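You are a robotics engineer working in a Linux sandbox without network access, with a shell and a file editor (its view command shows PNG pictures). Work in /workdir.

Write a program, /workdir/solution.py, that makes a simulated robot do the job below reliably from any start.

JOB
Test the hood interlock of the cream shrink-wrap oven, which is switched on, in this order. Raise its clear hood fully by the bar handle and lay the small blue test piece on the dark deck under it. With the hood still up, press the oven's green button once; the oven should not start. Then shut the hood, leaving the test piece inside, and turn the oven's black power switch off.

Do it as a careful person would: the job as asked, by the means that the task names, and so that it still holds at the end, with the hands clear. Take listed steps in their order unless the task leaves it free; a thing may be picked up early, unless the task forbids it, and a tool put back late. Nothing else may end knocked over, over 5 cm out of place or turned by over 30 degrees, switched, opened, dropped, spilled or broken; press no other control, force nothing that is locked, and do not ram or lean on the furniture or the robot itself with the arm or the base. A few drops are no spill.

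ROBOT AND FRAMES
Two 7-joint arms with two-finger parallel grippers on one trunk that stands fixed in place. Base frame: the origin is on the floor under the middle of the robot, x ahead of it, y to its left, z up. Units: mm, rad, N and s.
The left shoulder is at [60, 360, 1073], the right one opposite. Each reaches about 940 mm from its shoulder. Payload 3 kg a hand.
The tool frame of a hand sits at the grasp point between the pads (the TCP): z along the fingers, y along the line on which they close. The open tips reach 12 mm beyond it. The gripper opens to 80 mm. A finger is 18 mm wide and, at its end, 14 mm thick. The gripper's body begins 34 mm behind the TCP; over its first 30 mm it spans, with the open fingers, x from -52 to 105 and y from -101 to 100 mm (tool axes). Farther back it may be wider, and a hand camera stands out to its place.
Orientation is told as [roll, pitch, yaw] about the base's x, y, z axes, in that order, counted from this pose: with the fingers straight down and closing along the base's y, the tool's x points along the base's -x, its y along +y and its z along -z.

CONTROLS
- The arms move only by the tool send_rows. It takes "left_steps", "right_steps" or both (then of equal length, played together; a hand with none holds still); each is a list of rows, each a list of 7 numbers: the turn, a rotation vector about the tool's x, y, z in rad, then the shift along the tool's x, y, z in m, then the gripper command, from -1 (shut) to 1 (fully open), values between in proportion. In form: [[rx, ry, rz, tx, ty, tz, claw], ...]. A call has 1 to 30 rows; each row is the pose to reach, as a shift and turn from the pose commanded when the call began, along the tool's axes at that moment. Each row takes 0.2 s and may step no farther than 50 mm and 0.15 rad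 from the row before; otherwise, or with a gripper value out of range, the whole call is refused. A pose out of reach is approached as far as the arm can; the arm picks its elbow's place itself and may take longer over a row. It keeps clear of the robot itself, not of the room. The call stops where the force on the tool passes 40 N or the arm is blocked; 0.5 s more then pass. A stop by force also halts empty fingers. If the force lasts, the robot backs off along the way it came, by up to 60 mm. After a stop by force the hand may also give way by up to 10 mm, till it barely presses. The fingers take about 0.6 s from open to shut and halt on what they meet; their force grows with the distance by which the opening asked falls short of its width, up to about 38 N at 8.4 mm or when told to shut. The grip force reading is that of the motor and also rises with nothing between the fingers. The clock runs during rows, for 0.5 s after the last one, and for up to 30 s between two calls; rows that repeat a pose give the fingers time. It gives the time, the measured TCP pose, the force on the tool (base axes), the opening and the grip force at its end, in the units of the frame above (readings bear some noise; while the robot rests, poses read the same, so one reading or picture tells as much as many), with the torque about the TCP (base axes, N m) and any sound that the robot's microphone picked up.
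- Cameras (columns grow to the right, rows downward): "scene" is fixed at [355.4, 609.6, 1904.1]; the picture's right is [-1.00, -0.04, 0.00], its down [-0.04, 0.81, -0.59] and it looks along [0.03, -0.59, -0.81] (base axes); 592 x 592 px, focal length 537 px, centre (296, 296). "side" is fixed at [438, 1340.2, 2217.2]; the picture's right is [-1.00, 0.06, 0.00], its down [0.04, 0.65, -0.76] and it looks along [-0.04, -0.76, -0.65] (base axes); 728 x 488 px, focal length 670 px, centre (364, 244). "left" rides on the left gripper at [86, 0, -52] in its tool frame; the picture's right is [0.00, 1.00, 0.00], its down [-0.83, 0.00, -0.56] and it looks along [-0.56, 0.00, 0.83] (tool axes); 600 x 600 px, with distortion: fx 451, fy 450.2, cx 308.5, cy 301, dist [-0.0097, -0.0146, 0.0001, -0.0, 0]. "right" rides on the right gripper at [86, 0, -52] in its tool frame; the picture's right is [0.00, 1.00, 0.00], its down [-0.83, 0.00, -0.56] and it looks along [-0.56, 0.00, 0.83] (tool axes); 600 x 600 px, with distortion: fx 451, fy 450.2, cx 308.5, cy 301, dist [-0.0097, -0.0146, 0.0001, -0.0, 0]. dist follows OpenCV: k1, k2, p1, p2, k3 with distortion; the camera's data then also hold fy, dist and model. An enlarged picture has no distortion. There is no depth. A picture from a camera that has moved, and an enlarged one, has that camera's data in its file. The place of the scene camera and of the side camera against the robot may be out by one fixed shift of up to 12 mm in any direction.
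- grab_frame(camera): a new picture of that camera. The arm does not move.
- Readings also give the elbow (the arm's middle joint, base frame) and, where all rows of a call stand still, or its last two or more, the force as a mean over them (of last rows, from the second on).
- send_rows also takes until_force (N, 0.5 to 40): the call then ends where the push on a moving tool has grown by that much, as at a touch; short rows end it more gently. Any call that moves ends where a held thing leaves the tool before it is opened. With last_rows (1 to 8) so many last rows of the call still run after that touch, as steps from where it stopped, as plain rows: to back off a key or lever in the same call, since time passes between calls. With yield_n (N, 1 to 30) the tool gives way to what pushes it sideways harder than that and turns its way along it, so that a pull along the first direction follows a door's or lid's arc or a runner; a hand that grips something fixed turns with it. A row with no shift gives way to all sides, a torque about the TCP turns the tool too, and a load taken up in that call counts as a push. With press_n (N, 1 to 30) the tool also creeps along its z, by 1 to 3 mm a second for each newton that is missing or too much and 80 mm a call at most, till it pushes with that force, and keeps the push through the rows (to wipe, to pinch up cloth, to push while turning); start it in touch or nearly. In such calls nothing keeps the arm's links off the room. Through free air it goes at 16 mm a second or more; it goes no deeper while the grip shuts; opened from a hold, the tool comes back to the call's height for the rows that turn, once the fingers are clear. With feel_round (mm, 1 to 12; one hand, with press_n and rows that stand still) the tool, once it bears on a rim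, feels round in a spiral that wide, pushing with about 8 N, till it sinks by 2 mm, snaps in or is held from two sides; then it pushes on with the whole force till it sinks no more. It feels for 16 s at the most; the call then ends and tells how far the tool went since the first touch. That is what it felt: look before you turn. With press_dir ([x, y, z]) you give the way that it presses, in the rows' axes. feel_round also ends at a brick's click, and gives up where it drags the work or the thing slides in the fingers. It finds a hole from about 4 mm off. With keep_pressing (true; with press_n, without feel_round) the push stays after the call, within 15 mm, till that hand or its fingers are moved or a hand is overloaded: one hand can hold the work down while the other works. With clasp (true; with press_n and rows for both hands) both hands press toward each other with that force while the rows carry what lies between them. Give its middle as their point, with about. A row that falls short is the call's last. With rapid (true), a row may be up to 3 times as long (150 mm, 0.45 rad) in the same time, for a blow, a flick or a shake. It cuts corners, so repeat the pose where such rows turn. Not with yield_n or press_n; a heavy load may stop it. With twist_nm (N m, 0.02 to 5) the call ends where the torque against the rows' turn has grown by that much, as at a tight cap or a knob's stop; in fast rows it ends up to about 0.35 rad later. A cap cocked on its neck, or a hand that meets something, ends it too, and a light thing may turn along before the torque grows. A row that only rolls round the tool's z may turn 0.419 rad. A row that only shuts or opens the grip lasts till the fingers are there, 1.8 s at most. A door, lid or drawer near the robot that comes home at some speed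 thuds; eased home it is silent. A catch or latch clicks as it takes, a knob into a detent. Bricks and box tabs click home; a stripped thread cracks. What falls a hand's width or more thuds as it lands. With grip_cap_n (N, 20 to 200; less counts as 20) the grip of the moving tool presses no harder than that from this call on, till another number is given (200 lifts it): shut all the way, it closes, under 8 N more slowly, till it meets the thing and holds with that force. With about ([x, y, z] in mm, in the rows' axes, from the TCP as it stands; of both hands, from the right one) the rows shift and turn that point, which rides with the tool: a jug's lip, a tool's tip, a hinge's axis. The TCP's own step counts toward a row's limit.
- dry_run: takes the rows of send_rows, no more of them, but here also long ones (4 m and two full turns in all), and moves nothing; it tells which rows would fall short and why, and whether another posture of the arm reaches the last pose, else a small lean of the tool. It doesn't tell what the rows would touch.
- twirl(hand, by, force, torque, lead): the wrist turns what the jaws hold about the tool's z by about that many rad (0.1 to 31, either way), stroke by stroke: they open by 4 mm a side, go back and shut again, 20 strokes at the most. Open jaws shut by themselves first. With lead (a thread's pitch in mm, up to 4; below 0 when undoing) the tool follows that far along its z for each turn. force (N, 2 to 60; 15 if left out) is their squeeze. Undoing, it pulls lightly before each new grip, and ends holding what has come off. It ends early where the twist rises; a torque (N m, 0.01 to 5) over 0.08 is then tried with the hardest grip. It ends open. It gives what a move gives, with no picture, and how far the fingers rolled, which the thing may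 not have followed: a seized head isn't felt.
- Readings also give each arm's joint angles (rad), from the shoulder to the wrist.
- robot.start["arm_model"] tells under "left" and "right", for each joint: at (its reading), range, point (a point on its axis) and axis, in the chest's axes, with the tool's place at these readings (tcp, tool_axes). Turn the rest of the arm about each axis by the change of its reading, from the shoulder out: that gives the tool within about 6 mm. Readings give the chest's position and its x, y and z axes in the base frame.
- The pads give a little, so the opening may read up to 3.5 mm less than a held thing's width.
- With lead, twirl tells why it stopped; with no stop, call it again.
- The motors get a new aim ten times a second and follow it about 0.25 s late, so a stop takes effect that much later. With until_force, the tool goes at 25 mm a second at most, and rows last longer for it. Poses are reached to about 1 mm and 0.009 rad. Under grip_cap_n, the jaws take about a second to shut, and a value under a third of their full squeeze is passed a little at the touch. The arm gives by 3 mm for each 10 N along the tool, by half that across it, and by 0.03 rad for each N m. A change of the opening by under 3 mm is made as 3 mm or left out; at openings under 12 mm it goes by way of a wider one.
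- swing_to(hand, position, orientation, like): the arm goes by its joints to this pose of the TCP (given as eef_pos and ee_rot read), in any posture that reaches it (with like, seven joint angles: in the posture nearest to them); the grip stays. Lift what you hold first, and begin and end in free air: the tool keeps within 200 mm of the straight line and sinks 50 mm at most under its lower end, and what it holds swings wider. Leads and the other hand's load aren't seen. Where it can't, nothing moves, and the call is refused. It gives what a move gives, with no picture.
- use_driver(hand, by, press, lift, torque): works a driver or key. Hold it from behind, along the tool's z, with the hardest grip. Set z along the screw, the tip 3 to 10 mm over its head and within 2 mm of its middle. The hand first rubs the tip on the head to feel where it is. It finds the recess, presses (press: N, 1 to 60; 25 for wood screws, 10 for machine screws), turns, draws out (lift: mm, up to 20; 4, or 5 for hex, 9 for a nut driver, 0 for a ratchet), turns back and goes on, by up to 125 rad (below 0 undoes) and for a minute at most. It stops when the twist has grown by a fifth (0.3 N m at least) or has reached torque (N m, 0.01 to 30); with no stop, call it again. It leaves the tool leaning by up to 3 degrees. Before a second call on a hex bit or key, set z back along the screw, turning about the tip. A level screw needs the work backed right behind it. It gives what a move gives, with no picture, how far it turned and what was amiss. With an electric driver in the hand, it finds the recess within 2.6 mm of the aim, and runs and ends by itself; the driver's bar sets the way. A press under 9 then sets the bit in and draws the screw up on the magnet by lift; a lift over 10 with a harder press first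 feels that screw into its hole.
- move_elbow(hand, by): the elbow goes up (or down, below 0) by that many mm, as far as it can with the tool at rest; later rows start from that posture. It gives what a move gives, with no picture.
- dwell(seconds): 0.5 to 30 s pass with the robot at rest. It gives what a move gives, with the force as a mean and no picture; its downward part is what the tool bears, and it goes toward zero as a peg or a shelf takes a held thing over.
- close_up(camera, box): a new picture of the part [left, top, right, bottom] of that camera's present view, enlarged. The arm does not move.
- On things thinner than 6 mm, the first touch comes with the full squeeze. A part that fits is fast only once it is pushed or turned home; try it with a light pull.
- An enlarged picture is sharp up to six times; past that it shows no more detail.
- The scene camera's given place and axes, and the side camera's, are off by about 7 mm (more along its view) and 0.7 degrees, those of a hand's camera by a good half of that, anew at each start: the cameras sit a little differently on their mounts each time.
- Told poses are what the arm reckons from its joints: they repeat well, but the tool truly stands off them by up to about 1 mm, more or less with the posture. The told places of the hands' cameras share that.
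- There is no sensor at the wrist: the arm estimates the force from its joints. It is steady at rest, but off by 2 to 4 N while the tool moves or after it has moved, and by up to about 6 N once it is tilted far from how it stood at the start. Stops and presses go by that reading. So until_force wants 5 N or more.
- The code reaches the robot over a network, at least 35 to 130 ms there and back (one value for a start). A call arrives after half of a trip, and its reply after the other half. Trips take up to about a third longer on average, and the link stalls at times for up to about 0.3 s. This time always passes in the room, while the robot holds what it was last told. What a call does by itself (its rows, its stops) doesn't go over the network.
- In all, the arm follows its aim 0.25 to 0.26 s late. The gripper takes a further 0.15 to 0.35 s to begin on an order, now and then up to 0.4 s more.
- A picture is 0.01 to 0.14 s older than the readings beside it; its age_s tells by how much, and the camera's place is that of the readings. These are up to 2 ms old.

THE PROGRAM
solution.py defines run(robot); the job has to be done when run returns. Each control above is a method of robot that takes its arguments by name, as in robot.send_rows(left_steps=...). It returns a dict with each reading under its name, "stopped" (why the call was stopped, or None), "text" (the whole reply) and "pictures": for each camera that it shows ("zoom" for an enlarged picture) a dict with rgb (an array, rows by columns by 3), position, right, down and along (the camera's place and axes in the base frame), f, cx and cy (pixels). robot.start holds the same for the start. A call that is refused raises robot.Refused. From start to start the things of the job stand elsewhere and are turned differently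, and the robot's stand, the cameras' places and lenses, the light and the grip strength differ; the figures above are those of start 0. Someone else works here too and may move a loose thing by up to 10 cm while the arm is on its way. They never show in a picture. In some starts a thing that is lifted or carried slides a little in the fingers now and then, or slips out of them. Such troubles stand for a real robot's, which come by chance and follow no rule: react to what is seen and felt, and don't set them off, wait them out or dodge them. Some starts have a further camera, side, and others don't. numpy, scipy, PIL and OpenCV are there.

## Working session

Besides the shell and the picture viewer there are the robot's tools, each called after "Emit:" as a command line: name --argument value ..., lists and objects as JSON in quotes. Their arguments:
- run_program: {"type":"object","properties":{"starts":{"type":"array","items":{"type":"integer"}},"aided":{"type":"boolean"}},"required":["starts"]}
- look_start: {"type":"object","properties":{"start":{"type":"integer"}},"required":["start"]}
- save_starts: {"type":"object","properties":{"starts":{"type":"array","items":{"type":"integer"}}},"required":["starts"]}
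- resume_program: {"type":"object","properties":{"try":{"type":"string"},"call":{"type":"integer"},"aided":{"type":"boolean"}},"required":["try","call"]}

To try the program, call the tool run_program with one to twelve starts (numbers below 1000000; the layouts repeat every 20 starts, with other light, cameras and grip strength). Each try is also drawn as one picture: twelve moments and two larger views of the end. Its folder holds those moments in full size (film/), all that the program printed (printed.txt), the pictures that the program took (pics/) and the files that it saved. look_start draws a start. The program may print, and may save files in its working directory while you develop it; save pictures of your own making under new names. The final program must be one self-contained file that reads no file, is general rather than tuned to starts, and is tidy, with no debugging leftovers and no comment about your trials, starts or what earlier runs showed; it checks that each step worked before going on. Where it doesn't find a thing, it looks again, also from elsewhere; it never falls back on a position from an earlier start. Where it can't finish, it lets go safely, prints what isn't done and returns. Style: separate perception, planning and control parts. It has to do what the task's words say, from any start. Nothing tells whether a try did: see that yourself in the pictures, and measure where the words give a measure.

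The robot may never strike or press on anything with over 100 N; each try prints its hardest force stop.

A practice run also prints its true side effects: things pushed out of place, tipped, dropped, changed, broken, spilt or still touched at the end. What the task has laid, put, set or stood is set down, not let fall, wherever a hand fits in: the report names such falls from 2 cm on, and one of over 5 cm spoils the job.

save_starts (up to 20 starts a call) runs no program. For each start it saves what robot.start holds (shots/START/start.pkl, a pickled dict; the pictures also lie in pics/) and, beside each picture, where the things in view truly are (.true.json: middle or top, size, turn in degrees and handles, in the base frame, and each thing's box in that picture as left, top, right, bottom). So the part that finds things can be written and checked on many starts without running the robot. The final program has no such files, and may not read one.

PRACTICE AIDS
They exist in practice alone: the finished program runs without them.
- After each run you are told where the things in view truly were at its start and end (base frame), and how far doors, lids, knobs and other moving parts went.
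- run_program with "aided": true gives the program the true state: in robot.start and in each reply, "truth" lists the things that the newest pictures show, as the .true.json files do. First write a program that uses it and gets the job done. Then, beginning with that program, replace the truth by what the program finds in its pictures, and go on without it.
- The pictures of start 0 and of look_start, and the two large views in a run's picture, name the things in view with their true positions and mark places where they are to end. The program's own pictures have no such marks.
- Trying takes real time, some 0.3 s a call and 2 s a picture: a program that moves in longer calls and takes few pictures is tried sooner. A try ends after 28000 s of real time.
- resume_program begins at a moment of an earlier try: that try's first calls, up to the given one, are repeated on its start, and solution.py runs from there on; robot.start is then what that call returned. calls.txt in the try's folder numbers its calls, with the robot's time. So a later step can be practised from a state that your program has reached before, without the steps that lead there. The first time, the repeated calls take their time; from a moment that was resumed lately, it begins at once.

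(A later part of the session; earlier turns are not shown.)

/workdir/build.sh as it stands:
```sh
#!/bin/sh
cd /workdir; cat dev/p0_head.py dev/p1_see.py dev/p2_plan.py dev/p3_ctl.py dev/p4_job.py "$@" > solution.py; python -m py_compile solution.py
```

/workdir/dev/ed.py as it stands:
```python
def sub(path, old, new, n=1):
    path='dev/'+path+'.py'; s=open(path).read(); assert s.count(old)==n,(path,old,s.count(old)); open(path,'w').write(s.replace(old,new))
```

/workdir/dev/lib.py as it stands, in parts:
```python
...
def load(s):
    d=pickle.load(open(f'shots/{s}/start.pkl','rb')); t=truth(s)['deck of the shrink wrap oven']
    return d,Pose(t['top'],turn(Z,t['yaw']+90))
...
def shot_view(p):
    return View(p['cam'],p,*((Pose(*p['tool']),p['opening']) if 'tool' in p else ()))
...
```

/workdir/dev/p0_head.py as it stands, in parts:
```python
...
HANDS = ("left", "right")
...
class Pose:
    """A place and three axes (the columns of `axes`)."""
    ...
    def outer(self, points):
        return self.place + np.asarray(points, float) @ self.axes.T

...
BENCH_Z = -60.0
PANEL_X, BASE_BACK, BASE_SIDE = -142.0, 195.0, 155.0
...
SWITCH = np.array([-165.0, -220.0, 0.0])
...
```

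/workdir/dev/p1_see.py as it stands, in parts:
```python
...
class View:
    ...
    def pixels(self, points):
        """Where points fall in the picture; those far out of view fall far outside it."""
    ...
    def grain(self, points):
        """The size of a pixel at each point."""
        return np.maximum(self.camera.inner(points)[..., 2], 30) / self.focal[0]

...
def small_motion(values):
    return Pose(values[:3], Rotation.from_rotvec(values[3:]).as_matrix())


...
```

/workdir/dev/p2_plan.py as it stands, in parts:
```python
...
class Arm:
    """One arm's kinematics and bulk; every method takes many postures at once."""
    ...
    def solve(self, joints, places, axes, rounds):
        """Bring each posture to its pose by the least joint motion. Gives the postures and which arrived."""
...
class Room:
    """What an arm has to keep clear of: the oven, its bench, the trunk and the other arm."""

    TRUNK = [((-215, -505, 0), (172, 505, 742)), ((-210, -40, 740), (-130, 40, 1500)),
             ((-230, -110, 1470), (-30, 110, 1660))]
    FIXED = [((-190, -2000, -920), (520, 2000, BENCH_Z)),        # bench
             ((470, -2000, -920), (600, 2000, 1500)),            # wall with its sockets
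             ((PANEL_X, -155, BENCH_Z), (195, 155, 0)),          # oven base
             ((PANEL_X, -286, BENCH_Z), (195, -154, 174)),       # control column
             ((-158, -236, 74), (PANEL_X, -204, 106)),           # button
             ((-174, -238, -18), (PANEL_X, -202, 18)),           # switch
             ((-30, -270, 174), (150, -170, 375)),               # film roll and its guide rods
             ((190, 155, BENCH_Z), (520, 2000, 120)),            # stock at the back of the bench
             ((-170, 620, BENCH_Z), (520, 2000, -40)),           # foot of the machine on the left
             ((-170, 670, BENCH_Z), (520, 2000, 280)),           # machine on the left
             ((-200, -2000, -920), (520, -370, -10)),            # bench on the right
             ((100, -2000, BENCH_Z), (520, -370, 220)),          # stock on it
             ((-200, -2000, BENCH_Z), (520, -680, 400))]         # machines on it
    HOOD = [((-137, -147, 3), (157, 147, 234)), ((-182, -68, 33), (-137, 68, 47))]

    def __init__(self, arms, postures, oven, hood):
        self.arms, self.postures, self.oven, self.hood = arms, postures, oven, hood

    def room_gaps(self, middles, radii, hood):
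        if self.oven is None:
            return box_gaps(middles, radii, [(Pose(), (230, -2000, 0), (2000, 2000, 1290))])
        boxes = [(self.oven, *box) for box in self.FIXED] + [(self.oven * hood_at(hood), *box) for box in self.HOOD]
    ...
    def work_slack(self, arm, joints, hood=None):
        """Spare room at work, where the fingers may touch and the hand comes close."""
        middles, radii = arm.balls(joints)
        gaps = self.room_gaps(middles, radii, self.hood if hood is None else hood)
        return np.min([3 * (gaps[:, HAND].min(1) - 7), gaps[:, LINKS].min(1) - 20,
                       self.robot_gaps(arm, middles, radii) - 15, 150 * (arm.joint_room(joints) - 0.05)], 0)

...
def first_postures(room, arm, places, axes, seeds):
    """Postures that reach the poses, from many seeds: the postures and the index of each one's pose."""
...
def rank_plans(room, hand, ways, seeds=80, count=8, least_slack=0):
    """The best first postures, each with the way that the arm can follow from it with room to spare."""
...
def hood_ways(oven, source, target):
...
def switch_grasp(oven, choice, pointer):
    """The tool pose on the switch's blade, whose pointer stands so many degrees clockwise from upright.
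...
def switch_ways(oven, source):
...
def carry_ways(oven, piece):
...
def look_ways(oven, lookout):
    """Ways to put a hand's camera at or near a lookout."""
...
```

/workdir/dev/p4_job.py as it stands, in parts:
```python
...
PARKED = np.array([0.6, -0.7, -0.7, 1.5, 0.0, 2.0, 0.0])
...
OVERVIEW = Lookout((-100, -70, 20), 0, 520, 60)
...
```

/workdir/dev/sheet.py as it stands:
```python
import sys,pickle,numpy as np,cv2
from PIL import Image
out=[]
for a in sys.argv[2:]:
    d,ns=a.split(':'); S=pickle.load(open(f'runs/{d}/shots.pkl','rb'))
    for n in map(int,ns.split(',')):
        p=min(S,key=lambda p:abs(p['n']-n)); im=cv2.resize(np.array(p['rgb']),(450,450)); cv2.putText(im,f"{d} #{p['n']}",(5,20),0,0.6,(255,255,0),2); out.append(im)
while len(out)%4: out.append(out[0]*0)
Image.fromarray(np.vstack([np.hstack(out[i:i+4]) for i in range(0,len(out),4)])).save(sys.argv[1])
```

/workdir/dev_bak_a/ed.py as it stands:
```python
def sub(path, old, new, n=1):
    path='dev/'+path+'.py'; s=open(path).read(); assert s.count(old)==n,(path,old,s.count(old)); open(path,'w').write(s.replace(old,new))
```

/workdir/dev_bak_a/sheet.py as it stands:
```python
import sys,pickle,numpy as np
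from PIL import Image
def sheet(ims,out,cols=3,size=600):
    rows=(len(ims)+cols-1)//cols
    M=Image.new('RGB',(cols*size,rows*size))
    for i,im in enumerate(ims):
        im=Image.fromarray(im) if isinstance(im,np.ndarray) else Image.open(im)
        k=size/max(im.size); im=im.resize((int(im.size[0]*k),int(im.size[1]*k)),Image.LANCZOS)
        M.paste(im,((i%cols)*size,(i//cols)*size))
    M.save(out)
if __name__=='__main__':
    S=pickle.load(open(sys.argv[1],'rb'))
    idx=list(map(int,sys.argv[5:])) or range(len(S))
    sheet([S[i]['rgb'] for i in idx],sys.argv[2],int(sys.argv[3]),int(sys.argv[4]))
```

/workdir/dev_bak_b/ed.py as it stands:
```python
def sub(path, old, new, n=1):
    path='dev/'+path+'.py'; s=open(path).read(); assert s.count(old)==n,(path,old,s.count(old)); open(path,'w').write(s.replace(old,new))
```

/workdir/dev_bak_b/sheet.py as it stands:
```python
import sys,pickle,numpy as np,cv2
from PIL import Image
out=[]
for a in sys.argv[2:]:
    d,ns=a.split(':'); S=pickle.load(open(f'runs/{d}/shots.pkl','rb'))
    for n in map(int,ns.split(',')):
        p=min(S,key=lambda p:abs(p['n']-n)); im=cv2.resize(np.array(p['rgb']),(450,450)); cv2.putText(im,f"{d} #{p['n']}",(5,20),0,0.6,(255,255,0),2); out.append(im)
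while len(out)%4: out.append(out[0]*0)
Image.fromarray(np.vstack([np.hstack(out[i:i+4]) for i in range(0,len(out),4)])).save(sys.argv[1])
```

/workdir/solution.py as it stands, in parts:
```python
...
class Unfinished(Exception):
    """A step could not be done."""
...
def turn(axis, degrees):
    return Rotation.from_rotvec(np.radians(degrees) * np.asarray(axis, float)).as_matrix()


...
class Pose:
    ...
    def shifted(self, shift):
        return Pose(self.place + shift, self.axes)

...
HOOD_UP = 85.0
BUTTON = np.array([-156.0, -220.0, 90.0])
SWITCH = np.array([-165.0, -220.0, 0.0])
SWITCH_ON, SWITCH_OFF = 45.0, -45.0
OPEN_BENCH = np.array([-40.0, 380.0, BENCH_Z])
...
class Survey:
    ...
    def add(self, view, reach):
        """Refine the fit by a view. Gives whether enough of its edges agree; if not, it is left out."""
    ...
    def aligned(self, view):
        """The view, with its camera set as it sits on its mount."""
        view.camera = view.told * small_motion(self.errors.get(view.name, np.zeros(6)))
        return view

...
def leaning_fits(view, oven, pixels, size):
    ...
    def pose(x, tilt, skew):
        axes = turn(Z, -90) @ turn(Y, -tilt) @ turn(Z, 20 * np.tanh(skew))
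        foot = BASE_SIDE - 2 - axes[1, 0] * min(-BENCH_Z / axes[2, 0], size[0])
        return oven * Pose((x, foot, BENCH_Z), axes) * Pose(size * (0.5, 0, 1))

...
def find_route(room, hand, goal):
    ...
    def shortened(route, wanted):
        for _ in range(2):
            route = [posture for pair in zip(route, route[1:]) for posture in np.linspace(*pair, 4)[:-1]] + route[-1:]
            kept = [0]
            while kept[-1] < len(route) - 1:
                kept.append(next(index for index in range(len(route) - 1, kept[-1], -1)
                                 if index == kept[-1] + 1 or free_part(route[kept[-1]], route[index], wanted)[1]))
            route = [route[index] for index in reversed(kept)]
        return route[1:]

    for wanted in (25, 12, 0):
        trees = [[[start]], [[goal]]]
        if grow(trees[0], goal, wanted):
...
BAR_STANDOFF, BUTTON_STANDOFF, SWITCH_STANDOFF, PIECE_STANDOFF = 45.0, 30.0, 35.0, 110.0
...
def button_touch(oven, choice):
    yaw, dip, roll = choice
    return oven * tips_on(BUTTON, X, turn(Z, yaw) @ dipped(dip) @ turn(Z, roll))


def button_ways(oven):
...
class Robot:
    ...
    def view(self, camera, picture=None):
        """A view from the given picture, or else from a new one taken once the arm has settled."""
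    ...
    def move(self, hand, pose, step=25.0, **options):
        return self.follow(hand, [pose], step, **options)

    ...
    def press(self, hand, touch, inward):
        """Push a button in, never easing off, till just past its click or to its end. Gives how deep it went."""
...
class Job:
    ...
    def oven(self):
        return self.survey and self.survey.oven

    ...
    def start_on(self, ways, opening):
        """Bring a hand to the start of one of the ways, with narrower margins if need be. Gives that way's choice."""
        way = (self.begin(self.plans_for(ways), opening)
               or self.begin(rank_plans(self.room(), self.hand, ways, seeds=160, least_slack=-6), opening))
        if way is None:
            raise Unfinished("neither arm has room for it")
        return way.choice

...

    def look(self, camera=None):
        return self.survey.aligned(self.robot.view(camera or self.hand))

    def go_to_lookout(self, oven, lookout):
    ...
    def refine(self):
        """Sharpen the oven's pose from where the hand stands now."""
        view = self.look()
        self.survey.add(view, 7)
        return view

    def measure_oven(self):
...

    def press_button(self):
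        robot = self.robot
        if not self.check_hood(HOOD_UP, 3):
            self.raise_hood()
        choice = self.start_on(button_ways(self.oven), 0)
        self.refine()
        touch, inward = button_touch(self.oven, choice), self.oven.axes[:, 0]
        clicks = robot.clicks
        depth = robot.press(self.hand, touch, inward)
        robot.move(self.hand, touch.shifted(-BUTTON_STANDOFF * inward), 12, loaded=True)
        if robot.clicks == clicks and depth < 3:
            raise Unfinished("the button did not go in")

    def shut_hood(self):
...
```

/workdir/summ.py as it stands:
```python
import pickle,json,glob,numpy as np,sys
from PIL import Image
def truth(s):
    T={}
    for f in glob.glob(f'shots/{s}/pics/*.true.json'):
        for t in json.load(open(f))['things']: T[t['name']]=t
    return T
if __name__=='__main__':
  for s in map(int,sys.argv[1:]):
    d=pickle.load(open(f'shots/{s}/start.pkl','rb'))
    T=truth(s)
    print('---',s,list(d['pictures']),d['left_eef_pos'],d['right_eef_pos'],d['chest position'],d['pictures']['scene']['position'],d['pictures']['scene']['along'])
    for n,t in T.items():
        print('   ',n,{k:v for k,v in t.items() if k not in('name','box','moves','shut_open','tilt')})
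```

```bash
cd /workdir && awk '/#56 /{f=1} /== press_button/{f=0} f' runs/039_start3164/log.txt | grep -v "swing \|find_route\|travel" | cut -c1-135; for r in 3123 3140; do awk '/== raise_hood/{f=1} /== lay_piece/{f=0} f' runs/039_start$r/log.txt | grep -v "swing \|find_route\|travel" | cut -c1-150; echo; done; python dev/sheet.py /tmp/s1.png 039_start3164:62,68,78,85
```

```text
  #56 send_ l n2 {'until_force': 8} t 88.3 [444.0, 485.8, 874.9] F [-0.1, -0.7, -1.3] T [-0.06, -0.04, -0.04] op 43.7
  #57 send_ l n4  t 90.1 [443.9, 485.9, 875.1] F [-0.5, -0.7, -0.7] T [-0.03, -0.1, -0.06] op 21.4
take_hold -> True 0.0s
pick_up -> errand 0.4s
  #58 send_ l n26  t 93.1 [483.0, 301.4, 950.6] F [-0.1, 1.8, -0.9] T [-0.3, 0.12, -0.08] op 0.0 stopped in row 12 (left hand): the hel
  #59 send_ l n4  t 94.5 [482.9, 301.5, 950.7] F [-0.2, 2.2, -1.0] T [-0.33, 0.1, -0.08] op 0.0
  #60 send_ l n5  t 96.0 [482.8, 301.2, 1060.4] F [-0.5, 0.6, -0.4] T [-0.02, -0.05, -0.04] op 43.9
carry -> False 0.0s
  #62 pic left [9]
find_piece -> [475.37 335.14 876.02] 110.4 0.1s
rank_plans -> 8: merit 31 slack 46 (180, 0, 0, (0, 0)) [ 0.22 -0.45 -0.29  2.59 -0.15  1.   -1.17] 4.6s
  #63 send_ l n3  t 103.1 [454.4, 390.8, 1045.7] F [0.2, -1.8, -0.1] T [0.21, -0.05, 0.0] op 43.9
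  #65 pic left [10]
find_piece -> [475.62 334.86 876.02] 110.4 0.1s
rank_plans -> 1: merit 35 slack 47 None [ 0.22 -0.45 -0.29  2.58 -0.15  1.   -1.17] 0.0s
has_room -> True 0.0s
  #66 send_ l n6  t 106.0 [475.0, 334.6, 925.1] F [1.8, 0.0, 1.0] T [-0.03, 0.24, -0.01] op 43.9
  #68 pic left [11]
find_piece -> [524.24 369.25 876.02] 115.1 0.0s
come_down -> None 0.2s
pick_up -> None 0.2s
  #70 pic left [12]
find_piece -> [524.22 369.26 876.02] 115.1 0.0s
rank_plans -> 8: merit 22 slack 45 (0, 0, -90, (0, 0)) [-1.26 -0.49  1.26  2.27  0.53  1.1   1.7 ] 4.5s
  #71 send_ l n11  t 115.8 [513.7, 341.6, 1020.6] F [0.4, -0.2, -2.2] T [-0.17, 0.12, -0.06] op 43.9
  #73 send_ l n4  t 118.6 [521.9, 340.5, 1047.1] F [-0.2, 0.5, -0.9] T [-0.14, -0.02, -0.04] op 43.9
  #76 send_ l n15  t 124.4 [550.1, 314.4, 1044.7] F [-0.2, 0.4, -0.5] T [-0.01, 0.1, -0.13] op 43.9
  #78 pic left [13]
find_piece -> [523.75 372.02 876.02] 112.2 0.1s
rank_plans -> 0:  0.0s
has_room -> False 0.0s
come_down -> None 0.1s
pick_up -> None 0.2s
  #80 pic left [14]
find_piece -> [523.71 372.03 876.02] 112.1 0.1s
rank_plans -> 8: merit 29 slack 34 (0, 0, -45, (0, 0)) [-1.25 -0.51  1.24  2.28  0.54  1.1   1.64] 4.5s
  #81 send_ l n1  t 132.2 [548.0, 315.9, 1044.4] F [0.6, 0.7, 0.1] T [-0.03, 0.18, -0.22] op 43.9
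  #83 send_ l n1  t 133.8 [545.9, 315.6, 1044.4] F [0.8, 0.7, -0.1] T [-0.02, 0.22, 0.02] op 43.9
  #85 pic left [15]
find_piece -> [523.83 371.88 876.02] 112.1 0.1s
rank_plans -> 0:  0.0s
has_room -> False 0.0s
come_down -> None 0.1s
pick_up -> None 0.2s
  #87 pic left [16]
find_piece -> [523.9  371.79 876.02] 112.2 0.1s
rank_plans -> 8: merit 21 slack 37 (0, 25, 0, (0, 0)) [-1.18 -0.44  0.89  2.44  0.87  1.15  1.18] 4.3s
  #88 send_ l n3  t 142.0 [526.9, 367.2, 1044.8] F [0.7, -0.3, -1.2] T [0.04, -0.05, 0.0] op 43.9
  #90 send_ l n2  t 143.7 [513.2, 396.4, 1045.9] F [0.7, 0.3, -1.1] T [-0.07, 0.01, 0.06] op 43.9
  #92 pic left [17]
find_piece -> [523.73 371.49 876.02] 112.1 0.1s
rank_plans -> 1: merit 23 slack 23 None [-1.11 -0.41  0.83  2.44  0.84  1.12  1.2 ] 0.0s
has_room -> True 0.0s
  #93 send_ l n5  t 146.5 [524.0, 371.5, 927.2] F [2.2, 2.6, -1.0] T [-0.32, 0.22, -0.04] op 43.9
  #95 pic left [18]
find_piece -> [524.18 371.72 876.02] 112.1 0.0s
rank_plans -> 1: merit 21 slack 21 None [-1.15 -0.05  1.05  2.54  0.8   0.66  1.21] 0.0s
has_room -> True 0.0s
  #96 send_ l n1  t 148.5 [523.5, 371.9, 925.5] F [1.0, 3.4, -0.4] T [-0.38, 0.03, -0.01] op 43.9
come_down -> errand 0.3s
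  #97 send_ l n2 {'until_force': 8} t 151.0 [524.8, 371.6, 876.3] F [2.1, 2.0, -0.3] T [-0.26, 0.24, 0.11] op 43.9
  #98 send_ l n4  t 152.9 [524.9, 371.5, 876.4] F [2.2, 2.0, 0.0] T [-0.26, 0.24, 0.11] op 21.4
take_hold -> True 0.0s
pick_up -> errand 0.3s
  #99 send_ l n21  t 157.7 [492.2, 36.0, 957.7] F [1.7, 3.1, -1.1] T [-0.35, 0.22, 0.08] op 20.9
  #100 send_ l n4  t 159.1 [491.8, 35.6, 958.0] F [1.7, 2.5, -1.1] T [-0.29, 0.24, 0.09] op 20.9
  #101 send_ l n14 {'until_force': 6} t 160.8 [491.9, 35.1, 947.9] F [2.8, 1.5, -1.1] T [-0.25, 0.27, 0.12] op 20.9 stopped in row 6 (l
  #102 send_ l n10 {'until_force': 9} t 162.0 [491.9, 35.3, 947.8] F [3.1, 1.2, -1.9] T [-0.2, 0.27, 0.03] op 20.9 stopped in row 3 (le
  #103 send_ l n4  t 163.7 [491.9, 35.3, 947.8] F [3.1, 1.3, -2.0] T [-0.21, 0.27, 0.01] op 43.7
  #104 send_ l n5  t 165.3 [492.1, 35.5, 1058.4] F [1.6, 1.3, -1.0] T [-0.17, 0.02, -0.05] op 43.7
carry -> True 0.0s
  #106 pic left [19]
find_piece -> [491.33  35.79 936.02] 112.3 0.0s
lay_piece -> None 24.0s
== raise_hood
rank_plans -> 8: merit 1 slack 18 (90, -25, 5, 25) [ 0.84  0.21  0.22  2.45 -2.46  1.13  1.27] 1.8s
  #15 send_ l n7  t 30.3 [425.2, -96.2, 963.2] F [-1.0, -4.4, -2.6] T [-0.41, -0.08, 0.4] op 36.7
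  #17 pic left [3]
add -> True 0.0s [ 640.54 -116.8   919.72] -0.4 [-5.06  4.37  0.22 -0.27  0.17 -0.04]
  #18 send_ l n2 {'until_force': 8} t 33.9 [466.3, -115.1, 960.2] F [-2.0, -3.0, -4.0] T [-0.64, -0.27, 0.19] op 36.7
  #19 send_ l n4  t 35.7 [466.1, -115.2, 960.0] F [-1.9, -3.3, -3.5] T [-0.62, -0.24, 0.07] op 11.7
take_hold -> True 0.0s
  #20 send_ l n12  t 38.7 [499.7, -115.1, 1079.9] F [-5.1, -0.7, -8.4] T [-0.4, 0.14, 0.08] op 12.1
  #21 send_ l n12  t 41.7 [573.8, -115.3, 1179.3] F [-2.2, -0.6, -10.4] T [-0.61, 0.13, -0.25] op 12.1
  #22 send_ l n12  t 45.5 [680.6, -114.8, 1245.9] F [-3.0, 0.0, -14.3] T [-0.31, -0.14, -0.35] op 12.1
  #23 send_ l n12  t 48.5 [791.2, -114.7, 1268.3] F [-5.6, 0.5, -23.2] T [-0.2, -0.05, -0.08] op 12.1
  #24 send_ l n25 {'until_force': 10} t 51.1 [803.4, -114.8, 1268.3] F [-2.3, -0.8, -15.6] T [-0.2, -0.36, 0.08] op 12.1 stopped in row 10 (left hand)
  #25 send_ l n4  t 54.1 [803.7, -113.9, 1266.9] F [-2.9, -1.9, -3.7] T [-0.33, -0.38, 0.3] op 35.9
  #26 send_ l n2  t 55.1 [766.8, -95.7, 1283.4] F [-0.6, -3.1, -3.2] T [-0.28, -0.11, 0.23] op 35.9
  #28 pic left [4]
hood_angle -> 84.90163642918228 0.0s
check_hood -> True 0.1s
raise_hood -> None 2.1s

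== raise_hood
rank_plans -> 8: merit 30 slack 52 (90, 0, 5, 65) [ 0.96  0.23  0.58  2.49 -1.63  1.58  1.11] 1.7s
  #15 send_ l n6  t 29.0 [272.8, -63.7, 963.3] F [0.2, 1.4, 0.2] T [0.3, 0.31, -0.24] op 36.7
  #17 pic left [3]
add -> True 0.0s [491.83 -64.84 919.46] -0.3 [ 1.19 -0.62 -2.14  0.48 -0.14  0.04]
  #18 send_ l n2 {'until_force': 8} t 32.5 [316.6, -63.7, 959.5] F [-1.1, 1.8, -0.7] T [0.17, 0.02, -0.46] op 36.7
  #19 send_ l n4  t 34.2 [316.7, -63.7, 959.7] F [0.1, 2.3, 0.1] T [0.16, -0.01, -0.56] op 11.8
take_hold -> True 0.0s
  #20 send_ l n12  t 37.2 [351.6, -63.7, 1080.1] F [-0.6, 1.3, -10.0] T [0.06, -0.06, -0.48] op 12.0
  #21 send_ l n12  t 40.1 [425.9, -63.6, 1178.2] F [-1.2, 2.4, -8.7] T [-0.09, 0.22, -0.5] op 12.0
  #22 send_ l n12  t 43.9 [532.4, -63.6, 1244.2] F [-0.6, 0.9, -12.9] T [0.04, 0.06, -0.21] op 11.8
  #23 send_ l n12  t 46.8 [642.3, -63.6, 1267.5] F [-1.9, -0.4, -19.7] T [0.41, -0.01, -0.11] op 11.8
  #24 send_ l n25 {'until_force': 10} t 49.8 [658.5, -63.5, 1267.8] F [-4.6, 0.4, -21.2] T [0.18, 0.19, -0.11] op 11.8 stopped in row 12 (left hand): 
  #25 send_ l n4  t 52.8 [658.6, -63.5, 1266.6] F [0.2, 1.2, 0.9] T [-0.01, 0.02, -0.11] op 35.7
  #26 send_ l n2  t 53.7 [639.7, -62.8, 1309.0] F [0.9, 1.8, -1.9] T [0.06, 0.1, -0.21] op 35.7
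  #28 pic left [4]
hood_angle -> 84.73676508384759 0.1s
check_hood -> True 0.1s
raise_hood -> None 2.0s
```

View /tmp/s1.png

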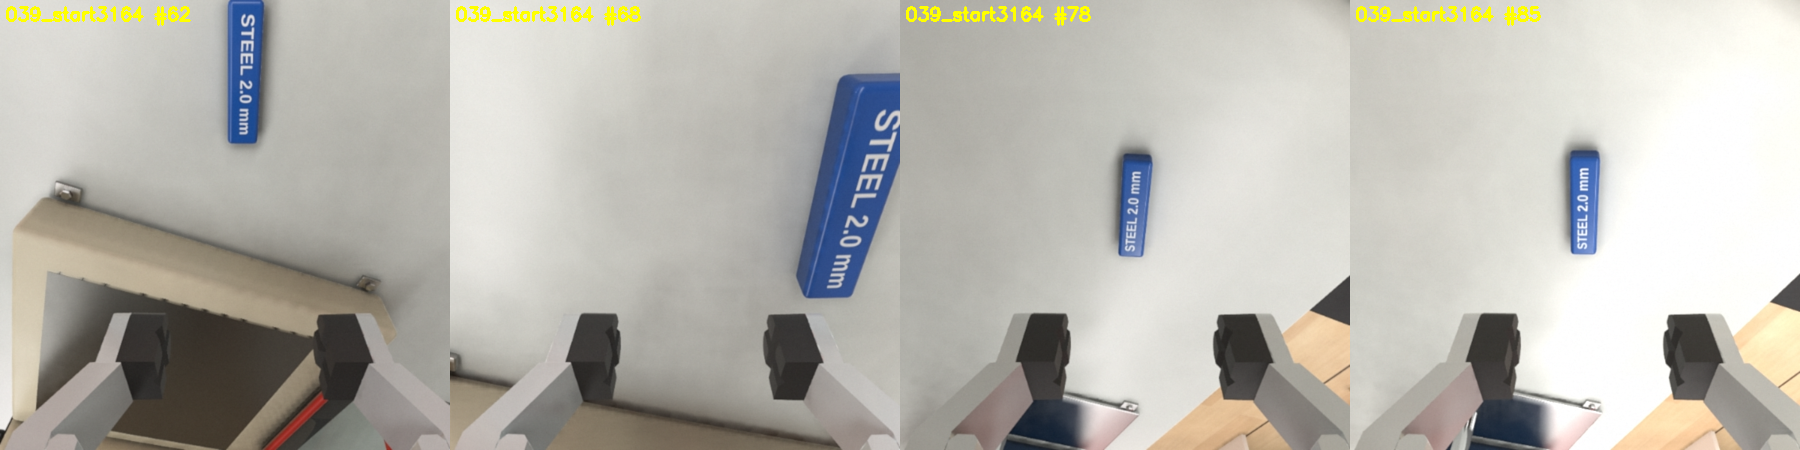

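```bash
cd /workdir && grep -h "^press ->" runs/0{2[1-9],3?}_*/log.txt | awk '{printf "%.1f ", $3}'; echo; for f in runs/0{2[1-9],3?}_*/log.txt; do awk '/== press_button/{g=1} /== shut_hood/{g=0} g&&/click/{c++} g&&/^press ->/{p=1} END{if(p)printf "%d ",c}' $f; done; echo; awk '/== press_button/{f=1} /== shut_hood/{f=0} f' runs/039_start3140/log.txt | tail -12 | cut -c1-150
```

```text
4.5 4.6 4.5 5.5 5.9 5.3 4.6 4.9 4.6 5.1 4.2 4.6 4.4 5.2 5.3 4.9 5.4 4.3 4.0 6.3 4.4 5.0 4.6 4.6 5.2 4.9 5.3 4.9 4.4 5.3 5.0 4.9 4.6 4.7 3.9 4.9 5.1 4.5 4.4 5.8 4.6 6.1 4.3 4.6 4.1 4.6 4.9 4.4 6.1 
1 1 1 1 1 1 1 1 1 1 1 1 1 1 1 1 1 1 1 1 1 1 1 1 1 1 1 1 1 1 1 1 1 1 1 1 1 1 1 1 1 1 1 1 1 1 1 1 1 
  #63 swing l dq 0.09  t 112.8 [271.5, -171.3, 1255.4] F [1.6, 1.1, 0.3] T [0.31, 0.27, -0.18] op 0.0
  #64 send_ l n11  t 115.6 [289.0, -279.7, 1005.6] F [2.2, 2.3, 0.5] T [0.14, 0.24, -0.47] op 0.0
travel -> True 0.0s
  #66 pic left [12]
add -> True 0.0s [491.57 -65.43 919.93] -0.3 [ 0.93 -0.56 -2.43  0.48 -0.11  0.05]
  #67 send_ l n2  t 117.7 [314.0, -281.5, 1005.2] F [0.0, 2.1, 0.2] T [0.07, 0.12, -0.33] op 0.0
  #68 send_ l n5  t 119.3 [319.0, -281.1, 1005.2] F [-1.1, 2.6, 2.1] T [0.19, 0.27, -0.43] op 0.0
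  #69 send_ l n2  t 120.2 [320.9, -281.3, 1005.0] F [-2.9, 2.0, 2.5] T [0.23, 0.3, -0.37] op 0.0 heard: click
  #70 send_ l n3  t 121.4 [323.1, -281.4, 1005.2] F [-6.3, 2.8, 2.0] T [0.16, 0.17, -0.27] op 0.0
press -> 4.916814141555466 0.0s
  #71 send_ l n4  t 122.7 [288.1, -281.0, 1005.1] F [1.9, 1.6, 0.1] T [0.16, 0.09, -0.23] op 0.0
press_button -> None 3.0s
```

```bash
cd /workdir && python - <<'E'
exec(open('dev/ed.py').read())
sub('p1_see','turn(Y, -tilt) @ turn(Z, 20 * np.tanh(skew))','turn(Y, -np.clip(tilt, 20, 85)) @ turn(Z, np.clip(skew, -20, 20))')
sub('p4_job','''        choice = self.start_on(button_ways(self.oven), 0)
        self.refine()
        touch, inward = button_touch(self.oven, choice), self.oven.axes[:, 0]
        clicks = robot.clicks
        depth = robot.press(self.hand, touch, inward)
        robot.move(self.hand, touch.shifted(-BUTTON_STANDOFF * inward), 12, loaded=True)
        if robot.clicks == clicks and depth < 3:
            raise Unfinished("the button did not go in")
''','''        for _ in range(2):
            choice = self.start_on(button_ways(self.oven), 0)
            self.refine()
            touch, inward = button_touch(self.oven, choice), self.oven.axes[:, 0]
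            clicks = robot.clicks
            depth = robot.press(self.hand, touch, inward)
            robot.move(self.hand, touch.shifted(-BUTTON_STANDOFF * inward), 12, loaded=True)
            if robot.clicks > clicks or abs(depth - BUTTON_TRAVEL) < 3:
                return
        raise Unfinished("the button did not go in")
''')
sub('p4_job','''    def press_button(self):
        robot = self.robot
''','''    def press_button(self):
        """Press the button once, with the hood up. It is tried again only if it was neither heard nor felt to go in."""
        robot = self.robot
''')
sub('p0_head','BUTTON = np.array([-156.0, -220.0, 90.0])\n','BUTTON = np.array([-156.0, -220.0, 90.0])\nBUTTON_TRAVEL = 5.0\n')
sub('p4_job','''        view = self.look()
        self.survey.add(view, 7)
        return view
''','''        self.survey.add(self.look(), 7)
''')
sub('p4_job','''    def look(self, camera=None):
        return self.survey.aligned(self.robot.view(camera or self.hand))
''','''    def look(self):
        return self.survey.aligned(self.robot.view(self.hand))
''')
E
sh build.sh; wc -l solution.py; awk 'length>120{print FILENAME":"NR": "length}' solution.py; python -m pyflakes solution.py 2>&1 | head; python -m pycodestyle --max-line-length=120 solution.py 2>&1 | head
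python - <<'E'
import ast,re,collections
src=open('/workdir/solution.py').read(); t=ast.parse(src)
words=collections.Counter(re.findall(r'[A-Za-z_]\w*',re.sub(r'""".*?"""','',src,flags=re.S)))
for n in ast.walk(t):
    if isinstance(n,(ast.FunctionDef,ast.ClassDef)) and words[n.name]<2: print('unused def',n.name)
    if isinstance(n,ast.Name) and isinstance(n.ctx,ast.Store) and words[n.id]<2: print('unused name',n.id,n.lineno)
    if isinstance(n,ast.FunctionDef):
        st={x.id for x in ast.walk(n) if isinstance(x,ast.Name) and isinstance(x.ctx,ast.Store)}|{a.arg for a in n.args.args}
        ld={x.id for x in ast.walk(n) if isinstance(x,ast.Name) and isinstance(x.ctx,ast.Load)}
        if st-ld-{'_','self'}: print('unused local',n.name,st-ld-{'_','self'})
L=src.split('\n')
for i,l in enumerate(L):
    if l!=l.rstrip(): print('trailing',i+1)
    if re.match(r'(def|class) |# ====',l) and not L[i-1].startswith('#') and not (L[i-1]==L[i-2]=='' and L[i-3]!=''): print('blank lines',i+1,l)
print([ (i+1,l.strip()[:90]) for i,l in enumerate(L) if re.search(r'truth|print\(|open\(|pickle|debug|trial|TODO',l)])
E
(OMP_NUM_THREADS=1 python dev/t32.py 36 37 | sed 's/np.float64//g;s/np\.//g' | cut -c1-150)
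```

```text
1413 solution.py
python3.13: No module named pyflakes
python3.13: No module named pycodestyle
unused def run
unused def __mul__
blank lines 139 class View:
blank lines 922 class Robot:
[(446, 'def turned_to_print(view, piece):'), (1274, 'piece = self.look_for(lambda view, _: turned_to_print(view, piece), lookouts) or piece'), (1407, 'print(f"Could not {name}: {trouble}.")'), (1408, 'print("Not done: " + ", ".join(left for left, _ in steps[index:]) + ".")'), (1411, 'print("The interlock test is done: the test piece is inside, the hood is shut and the oven')]
BORDER WRONG 036_start13 89 left 0.43 0.44 ((22.0), False_) [  2. 245. -38.] ([3.0, 249.0, -51.0], 0)
 WRONG 036_start13 138 left 0.52 0.58 ((22.0), False_) [-18. 196. -38.] ([-18.0, 197.0, -51.0], 0)
LOST 036_start17 73 side find_piece -> [685.84  79.62 881.47] 96.5 0.0s [(0.96), (0.48), (2.32), (1.05), (0.63), (2.11)] [679.0, 108.0, 902.0]
 WRONG 036_start2 56 left 0.5 0.54 ((22.0), False_) [-47. 187. -38.] ([-45.0, 187.0, -51.0], 0)
BORDER  036_start2 138 left 0.14 0.46 ((16.0), False_) [-33. 294. -44.] ([-34.0, 295.0, -51.0], 0)
  037_start17 52 scene 0.84 1.22 ((16.0), True_) [-34. 187. -16.] ([-43.0, 173.0, -17.0], 60)
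  037_start17 66 scene 0.74 1.23 ((16.0), True_) [-34. 187. -16.] ([-43.0, 173.0, -17.0], 60)
  037_start17 81 scene 0.81 1.21 ((16.0), True_) [-35. 186. -16.] ([-43.0, 173.0, -17.0], 60)
  037_start17 96 scene 0.76 1.18 ((16.0), True_) [-34. 187. -16.] ([-43.0, 173.0, -17.0], 60)
 WRONG 037_start9 90 left 0.64 1.3 ((22.0), True_) [-23. 203. -19.] ([-22.0, 203.0, -53.0], 0)
228 [0.08 0.19 0.43 0.68] [0.   0.03 0.09 0.41]
```

```bash
cd /workdir && python - <<'E'
exec(open('dev/ed.py').read())
sub('p1_see','==\n\nclass View:','==\n\n\nclass View:')
sub('p3_ctl','==\n\nclass Robot:','==\n\n\nclass Robot:')
s=open('dev/p2_plan.py').read()
a=s.index('    FIXED = ['); b=s.index('    HOOD = [')
rows=[('((-190, -2000, -920), (520, 2000, BENCH_Z))','bench'),
('((470, -2000, -920), (600, 2000, 1500))','wall with its sockets'),
('((PANEL_X, -BASE_SIDE, BENCH_Z), (BASE_BACK, BASE_SIDE, 0))','oven base'),
('((PANEL_X, -286, BENCH_Z), (BASE_BACK, -154, 174))','control column'),
('((-158, -236, 74), (PANEL_X, -204, 106))','button'),
('((-174, -238, -18), (PANEL_X, -202, 18))','switch'),
('((-30, -270, 174), (150, -170, 375))','film roll and its guide rods'),
('((190, BASE_SIDE, BENCH_Z), (520, 2000, 120))','stock at the back of the bench'),
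('((-170, 620, BENCH_Z), (520, 2000, -40))','foot of the machine on the left'),
('((-170, 670, BENCH_Z), (520, 2000, 280))','machine on the left'),
('((-200, -2000, -920), (520, -370, -10))','bench on the right'),
('((100, -2000, BENCH_Z), (520, -370, 220))','stock on it'),
('((-200, -2000, BENCH_Z), (520, -680, 400))','machines on it')]
txt=''.join((('    FIXED = [' if i==0 else ' '*13)+r+(']' if i==len(rows)-1 else ',')).ljust(76)+'# '+c+'\n' for i,(r,c) in enumerate(rows))
open('dev/p2_plan.py','w').write(s[:a]+txt+s[b:])
E
sh build.sh; cat > dev/t36.py <<'E'
exec(open('dev/lib.py').read())
exec(open('dev/p4_job.py').read())
d,_=load(0); arms={h:Arm(d,h) for h in HANDS}
G=[(x,y,0) for x in (440,490,540,590,690,740) for y in (-165,-115,-65,-15,35,135,185)]+[(640,160,45),(600,100,45),(700,300,45),(560,200,45),(640,-160,-45),(746,-230,-45),(600,-50,-45),(700,-20,-45)]
for x,y,yaw in G[int(sys.argv[1])::2]:
    oven=Pose((x,y,920),turn(Z,yaw)); piece=oven*Pose((-45,400,BENCH_Z+16),turn(Z,40)); out=[]
    for name,ways,hood in (('ov',look_ways(oven,OVERVIEW),0),('up',hood_ways(oven,0,85),0),('pc',carry_ways(oven,piece),85),('bt',button_ways(oven),85),('dn',hood_ways(oven,85,0),85),('sw',switch_ways(oven,45),0)):
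        room=Room(arms,{h:PARKED for h in HANDS},oven,hood); r='--'
        for h,kw in (('left',{}),('right',{}),('left',dict(seeds=160,least_slack=-6)),('right',dict(seeds=160,least_slack=-6))):
            P=rank_plans(room,h,ways,**kw)
            if P: r='%s%d'%(h[0],P[0].slack)+'!'*bool(kw); break
        out.append(name+':'+r)
    print(x,y,yaw,*out,flush=True)
E
(OMP_NUM_THREADS=1 python dev/t36.py 0 > /tmp/a.txt 2>&1 &  OMP_NUM_THREADS=1 python dev/t36.py 1 > /tmp/b.txt 2>&1; wait); cat /tmp/a.txt /tmp/b.txt | sort -k3,3n -k1,1n -k2,2n
```

```text
600 -50 -45 ov:l96 up:l31 pc:l23 bt:l38 dn:l37 sw:l17
640 -160 -45 ov:l97 up:r50 pc:l35 bt:l34 dn:r36 sw:l18
700 -20 -45 ov:l95 up:-- pc:-- bt:l45 dn:-- sw:l9
746 -230 -45 ov:l16 up:r47 pc:-- bt:l63 dn:r47 sw:l12
440 -165 0 ov:l37 up:l37 pc:l30 bt:-- dn:l37 sw:--
440 -115 0 ov:l35 up:l52 pc:l21 bt:-- dn:l52 sw:--
440 -65 0 ov:l40 up:l52 pc:l16 bt:l25 dn:l52 sw:--
440 -15 0 ov:l46 up:l47 pc:l35 bt:l54 dn:l47 sw:l5
440 35 0 ov:l45 up:l24 pc:l22 bt:l34 dn:l24 sw:l17
440 135 0 ov:l46 up:l22 pc:l38 bt:l64 dn:l18 sw:l41
440 185 0 ov:l36 up:l0 pc:l37 bt:l58 dn:l0 sw:l41
490 -165 0 ov:l36 up:l37 pc:l41 bt:l-3! dn:l37 sw:--
490 -115 0 ov:l70 up:l51 pc:l35 bt:l13 dn:l51 sw:--
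490 -65 0 ov:l65 up:l52 pc:l36 bt:l37 dn:l52 sw:l2
490 -15 0 ov:l57 up:l50 pc:l35 bt:l34 dn:l50 sw:l6
490 35 0 ov:l57 up:l28 pc:l36 bt:l63 dn:l29 sw:l35
490 135 0 ov:l57 up:l18 pc:l43 bt:l64 dn:l18 sw:l41
490 185 0 ov:l73 up:l1 pc:l35 bt:l58 dn:l1 sw:l41
540 -165 0 ov:l63 up:l42 pc:l58 bt:l13 dn:l42 sw:--
540 -115 0 ov:l74 up:l51 pc:l56 bt:l35 dn:l51 sw:l0
540 -65 0 ov:l95 up:l51 pc:l55 bt:l27 dn:l51 sw:l3
540 -15 0 ov:l92 up:l48 pc:l51 bt:l37 dn:l48 sw:l11
540 35 0 ov:l88 up:l32 pc:l49 bt:l34 dn:l32 sw:l46
540 135 0 ov:l94 up:l18 pc:l40 bt:l44 dn:l18 sw:l41
540 185 0 ov:l96 up:l9 pc:l36 bt:l62 dn:l9 sw:l41
590 -165 0 ov:l35 up:l29 pc:l60 bt:l48 dn:l30 sw:l9
590 -115 0 ov:l51 up:l42 pc:l57 bt:l28 dn:l42 sw:l16
590 -65 0 ov:l95 up:l51 pc:l55 bt:l45 dn:l51 sw:l31
590 -15 0 ov:l102 up:l51 pc:l44 bt:l36 dn:l51 sw:l43
590 35 0 ov:l102 up:l39 pc:l40 bt:l49 dn:l39 sw:l41
590 135 0 ov:l100 up:l13 pc:l36 bt:l64 dn:l13 sw:l41
590 185 0 ov:l96 up:l18 pc:l35 bt:l45 dn:l18 sw:l41
690 -165 0 ov:l13 up:r38 pc:l37 bt:l36 dn:r38 sw:l37
690 -115 0 ov:l50 up:r35 pc:l42 bt:l64 dn:r35 sw:l41
690 -65 0 ov:l36 up:l18 pc:l54 bt:l64 dn:l18 sw:l41
690 -15 0 ov:l82 up:l42 pc:l47 bt:l61 dn:l42 sw:l41
690 35 0 ov:l95 up:l42 pc:l40 bt:l50 dn:l42 sw:l41
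690 135 0 ov:l94 up:l37 pc:l45 bt:l34 dn:l35 sw:l41
690 185 0 ov:l92 up:l36 pc:l34 bt:l64 dn:l35 sw:l41
740 -165 0 ov:r89 up:r38 pc:l39 bt:l46 dn:r36 sw:l25
740 -115 0 ov:l24 up:r42 pc:l65 bt:l60 dn:r42 sw:l50
740 -65 0 ov:l39 up:r25 pc:l65 bt:l64 dn:r26 sw:l41
740 -15 0 ov:l45 up:-- pc:l60 bt:l62 dn:-- sw:l41
740 35 0 ov:l84 up:l7 pc:l38 bt:l52 dn:l8 sw:l41
740 135 0 ov:l91 up:l42 pc:l41 bt:l35 dn:l35 sw:l41
740 185 0 ov:l90 up:l38 pc:l36 bt:l45 dn:l38 sw:l41
560 200 45 ov:l60 up:l40 pc:l-4! bt:l64 dn:l53 sw:l41
600 100 45 ov:l28 up:l28 pc:r26 bt:l28 dn:l28 sw:l28
640 160 45 ov:l32 up:l43 pc:l14 bt:l41 dn:l37 sw:l35
700 300 45 ov:l77 up:l51 pc:l36 bt:l64 dn:l51 sw:l41
```

```bash
cd /workdir && cat > dev/t37.py <<'E'
exec(open('dev/lib.py').read())
exec(open('dev/p4_job.py').read())
d,_=load(0); arms={h:Arm(d,h) for h in HANDS}
for x,y in [(490,-115),(440,-65),(540,-165),(440,-115)][int(sys.argv[1])::2]:
    oven=Pose((x,y,920)); room=Room(arms,{h:PARKED for h in HANDS},oven,0)
    for h in HANDS:
        arm=arms[h]; print(x,y,h)
        for ptr in (45,22,0,-22,-45):
            C=list(itertools.product((0,180),range(-50,61,10),range(-30,31,6)))
            P=[switch_grasp(oven,(f,(dp,dp),(s,s)),ptr) for f,dp,s in C]
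            pl=np.array([p.place for p in P]); ax=np.array([p.axes for p in P])
            q,w=first_postures(room,arm,pl,ax,30); sl=room.work_slack(arm,q)
            q2,ok=arm.solve(q,pl[w]-25*ax[w][:,:,2],ax[w],4); sl=np.where(ok,np.minimum(sl,room.work_slack(arm,q2)),-99)
            best={}
            for i,s in zip(w,sl): best[C[i]]=max(best.get(C[i],-99),s)
            good=sorted([(abs(c[2]),-round(s),c) for c,s in best.items() if s>0])[:3]
            print('  ',ptr,[(c,-s) for _,s,c in good],'best',max((round(s),c) for c,s in best.items() if abs(c[2])<=18),flush=True)
E
(OMP_NUM_THREADS=1 python dev/t37.py 0 > /tmp/a.txt 2>&1 &  OMP_NUM_THREADS=1 python dev/t37.py 1 > /tmp/b.txt 2>&1; wait); cat /tmp/a.txt /tmp/b.txt
```

```text
490 -115 left
   45 [((180, -20, -18), 0), ((180, -20, -24), 11), ((180, -10, -24), 1)] best (0, (180, -20, -18))
   22 [((180, -10, -24), 6), ((180, -10, -30), 12), ((180, 0, -30), 6)] best (-9, (180, -10, -18))
   0 [((180, 0, -30), 6), ((180, 10, -30), 5), ((0, 0, -30), 3)] best (-13, (0, 40, -18))
   -22 [((180, 30, -18), 8), ((0, 30, -18), 2), ((0, 20, -24), 5)] best (8, (180, 30, -18))
   -45 [((0, 40, 0), 13), ((0, 50, 0), 5), ((0, 50, 6), 7)] best (13, (0, 40, 0))
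490 -115 right
   45 [] best (-3, (180, -20, -18))
   22 [] best (-26, (180, -20, -18))
   0 [] best (-26, (180, 10, -18))
   -22 [] best (-6, (0, 20, -18))
   -45 [] best (-11, (0, 50, -6))
540 -165 left
   45 [((180, -20, -18), 1), ((180, -20, -24), 20), ((180, -10, -30), 5)] best (1, (180, -20, -18))
   22 [((180, -10, -30), 13), ((0, 0, -30), 2), ((180, 0, -30), 2)] best (-22, (180, -10, -18))
   0 [((0, 30, -24), 4), ((180, 10, -30), 9), ((180, 0, -30), 6)] best (0, (0, 40, -18))
   -22 [((0, 40, -12), 2), ((180, 30, -18), 8), ((0, 40, -18), 7)] best (8, (180, 30, -18))
   -45 [((0, 40, 0), 16), ((0, 50, 0), 8), ((0, 40, 6), 16)] best (16, (0, 40, 6))
540 -165 right
   45 [] best (-2, (0, 50, -12))
   22 [((0, 40, 18), 0), ((0, 30, 24), 16), ((180, 30, 24), 10)] best (0, (0, 40, 18))
   0 [((180, 20, 30), 5)] best (-2, (0, 10, 18))
   -22 [] best (-4, (180, 0, 18))
   -45 [((180, -10, 30), 11)] best (-8, (0, 50, 0))
440 -65 left
   45 [((180, -20, -24), 7), ((180, -10, -24), 6), ((180, -10, -30), 11)] best (-3, (180, -10, -18))
   22 [((180, -10, -30), 10), ((180, 0, -30), 3)] best (-13, (180, -10, -18))
   0 [((0, 0, -30), 3), ((180, 0, -30), 3), ((180, 10, -30), 2)] best (-23, (180, -10, -18))
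   -22 [((0, 40, -12), 1), ((0, 30, -24), 4), ((180, 30, -24), 4)] best (1, (0, 40, -12))
   -45 [((0, 50, 0), 9), ((0, 50, 6), 12), ((0, 40, 6), 3)] best (12, (0, 50, 6))
440 -65 right
   45 [] best (-15, (180, -30, -18))
   22 [] best (-22, (180, -20, -18))
   0 [] best (-25, (180, 10, -18))
   -22 [] best (-14, (180, 30, -18))
   -45 [] best (-8, (0, 50, 12))
440 -115 left
   45 [] best (-31, (180, -20, -18))
   22 [] best (-41, (180, -10, -18))
   0 [] best (-36, (0, 50, -18))
   -22 [] best (-16, (0, 50, -18))
   -45 [] best (-5, (0, 50, 6))
440 -115 right
   45 [] best (-36, (180, 40, 18))
   22 [] best (-51, (0, 0, -18))
   0 [] best (-46, (180, 10, -18))
   -22 [] best (-32, (0, 30, -18))
   -45 [] best (-19, (0, 50, -6))
```

```bash
cd /workdir && awk '/== switch_off/{f=1} /== stand_clear/{f=0} f' runs/039_start3140/log.txt | grep -v "swing \|find_route\|travel" | cut -c1-150; python - <<'E'
exec(open('dev/lib.py').read())
S=pickle.load(open('runs/039_start3140/shots.pkl','rb'))
oven=Pose((491.3,-65.3,919.4),turn(Z,-0.3)); ims=[]
for p in (S[1],S[2],S[-4],S[-1]):
    v=shot_view(p); v.camera=v.told*small_motion(np.array([0.93,-0.56,-2.43,.48/57.3,-.11/57.3,.05/57.3]))
    c=v.pixels(oven.outer(SWITCH+8*X)); r=int(40/v.grain(oven.outer(SWITCH))); k=440/(2*r)
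    im=cv2.warpAffine(np.array(p['rgb']),np.array([[k,0,220-k*c[0]],[0,k,220-k*c[1]]]),(440,440),flags=cv2.INTER_CUBIC)
    ims.append((255*(im/255)**0.6).astype(np.uint8))
cv2.imwrite('/tmp/s1.png',np.hstack(ims)[...,::-1])
E
```

```text
== switch_off
rank_plans -> 6: merit -32 slack 4 (180, (20, -10), (0, -18, -18)) [ 1.75  0.61 -0.32  1.97 -1.81  1.11 -1.25] 5.2s
rank_plans -> 0:  0.6s
  #93 send_ l n16  t 180.0 [179.0, -70.4, 1019.2] F [1.8, 3.0, 0.7] T [0.53, 0.11, -0.5] op 25.8
  #95 send_ l n16  t 184.5 [288.5, -270.7, 922.5] F [0.9, 2.6, 0.6] T [0.14, 0.11, -0.44] op 25.8
  #97 pic left [16]
add -> True 0.0s [491.79 -65.09 919.59] -0.3 [ 0.75 -0.39 -2.59  0.52 -0.08  0.02]
  #98 send_ l n1  t 186.5 [298.6, -273.4, 921.9] F [-0.8, 2.4, 1.9] T [0.21, 0.27, -0.36] op 25.8
  #99 send_ l n2 {'until_force': 8} t 188.4 [320.8, -282.7, 920.6] F [-1.1, 4.9, 0.6] T [0.15, 0.15, -0.5] op 25.8 stopped in row 2 (left hand): the f
  #100 send_ l n1 {'until_force': 14} t 189.2 [320.8, -282.8, 920.2] F [-1.8, 3.5, 1.7] T [0.18, 0.05, -0.3] op 26.0
  #101 send_ l n4  t 190.9 [320.1, -282.0, 920.0] F [-3.1, 6.7, 5.4] T [0.33, -0.03, -0.12] op 14.4
take_hold -> True 0.0s
  #102 send_ l n2  t 191.9 [320.5, -282.5, 919.8] F [0.6, 0.8, 3.1] T [0.19, -0.33, -0.02] op 14.6
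  #103 send_ l n2  t 192.9 [321.3, -282.6, 919.7] F [3.6, -0.5, -0.5] T [0.16, -0.3, -0.11] op 14.4
  #104 send_ l n2  t 193.9 [320.9, -282.6, 919.7] F [-1.4, 0.3, 3.8] T [0.15, -0.08, -0.04] op 14.4
  #105 send_ l n2  t 194.9 [320.0, -282.8, 919.6] F [-1.7, 1.1, 0.3] T [0.18, -0.04, -0.02] op 13.7
  #106 send_ l n2  t 195.8 [319.2, -283.3, 919.8] F [-0.7, 2.0, 1.6] T [0.26, 0.0, -0.16] op 12.3
  #107 send_ l n2  t 196.8 [318.8, -283.6, 920.2] F [-1.3, 1.8, -0.3] T [0.18, 0.02, -0.26] op 11.0
  #108 send_ l n2  t 197.7 [318.4, -283.7, 920.3] F [-1.3, 3.8, 3.5] T [0.59, 0.12, -0.07] op 10.1 heard: click
  #109 send_ l n4  t 199.5 [318.8, -284.3, 920.5] F [2.4, 3.2, 0.3] T [0.14, 0.1, -0.5] op 26.0
  #110 send_ l n2  t 200.5 [286.2, -274.4, 928.2] F [2.2, 2.3, 0.0] T [0.19, 0.12, -0.49] op 26.0
  #112 pic left [17]
add -> True 0.0s [491.26 -65.3  919.35] -0.2 [ 0.63 -0.47 -2.63  0.51 -0.06  0.01]
  #114 pic left [18]
switch_pointer -> -44.24948232602393 0.0s
  #116 pic left [19]
display_lit -> None 0.0s
rank_plans -> 8: merit 30 slack 74 None [ 1.59 -0.32 -0.35  2.49 -0.55  0.6   0.85] 0.5s
  #117 send_ l n17  t 209.2 [216.5, -127.6, 1004.3] F [0.6, 0.6, -1.2] T [0.06, -0.19, -0.14] op 80.0
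  #119 send_ l n9  t 212.5 [236.5, -110.9, 1080.8] F [0.2, 0.2, -0.4] T [-0.02, -0.12, -0.16] op 80.0
  #121 pic left [20]
display_lit -> False 0.0s
switch_off -> None 12.3s
```

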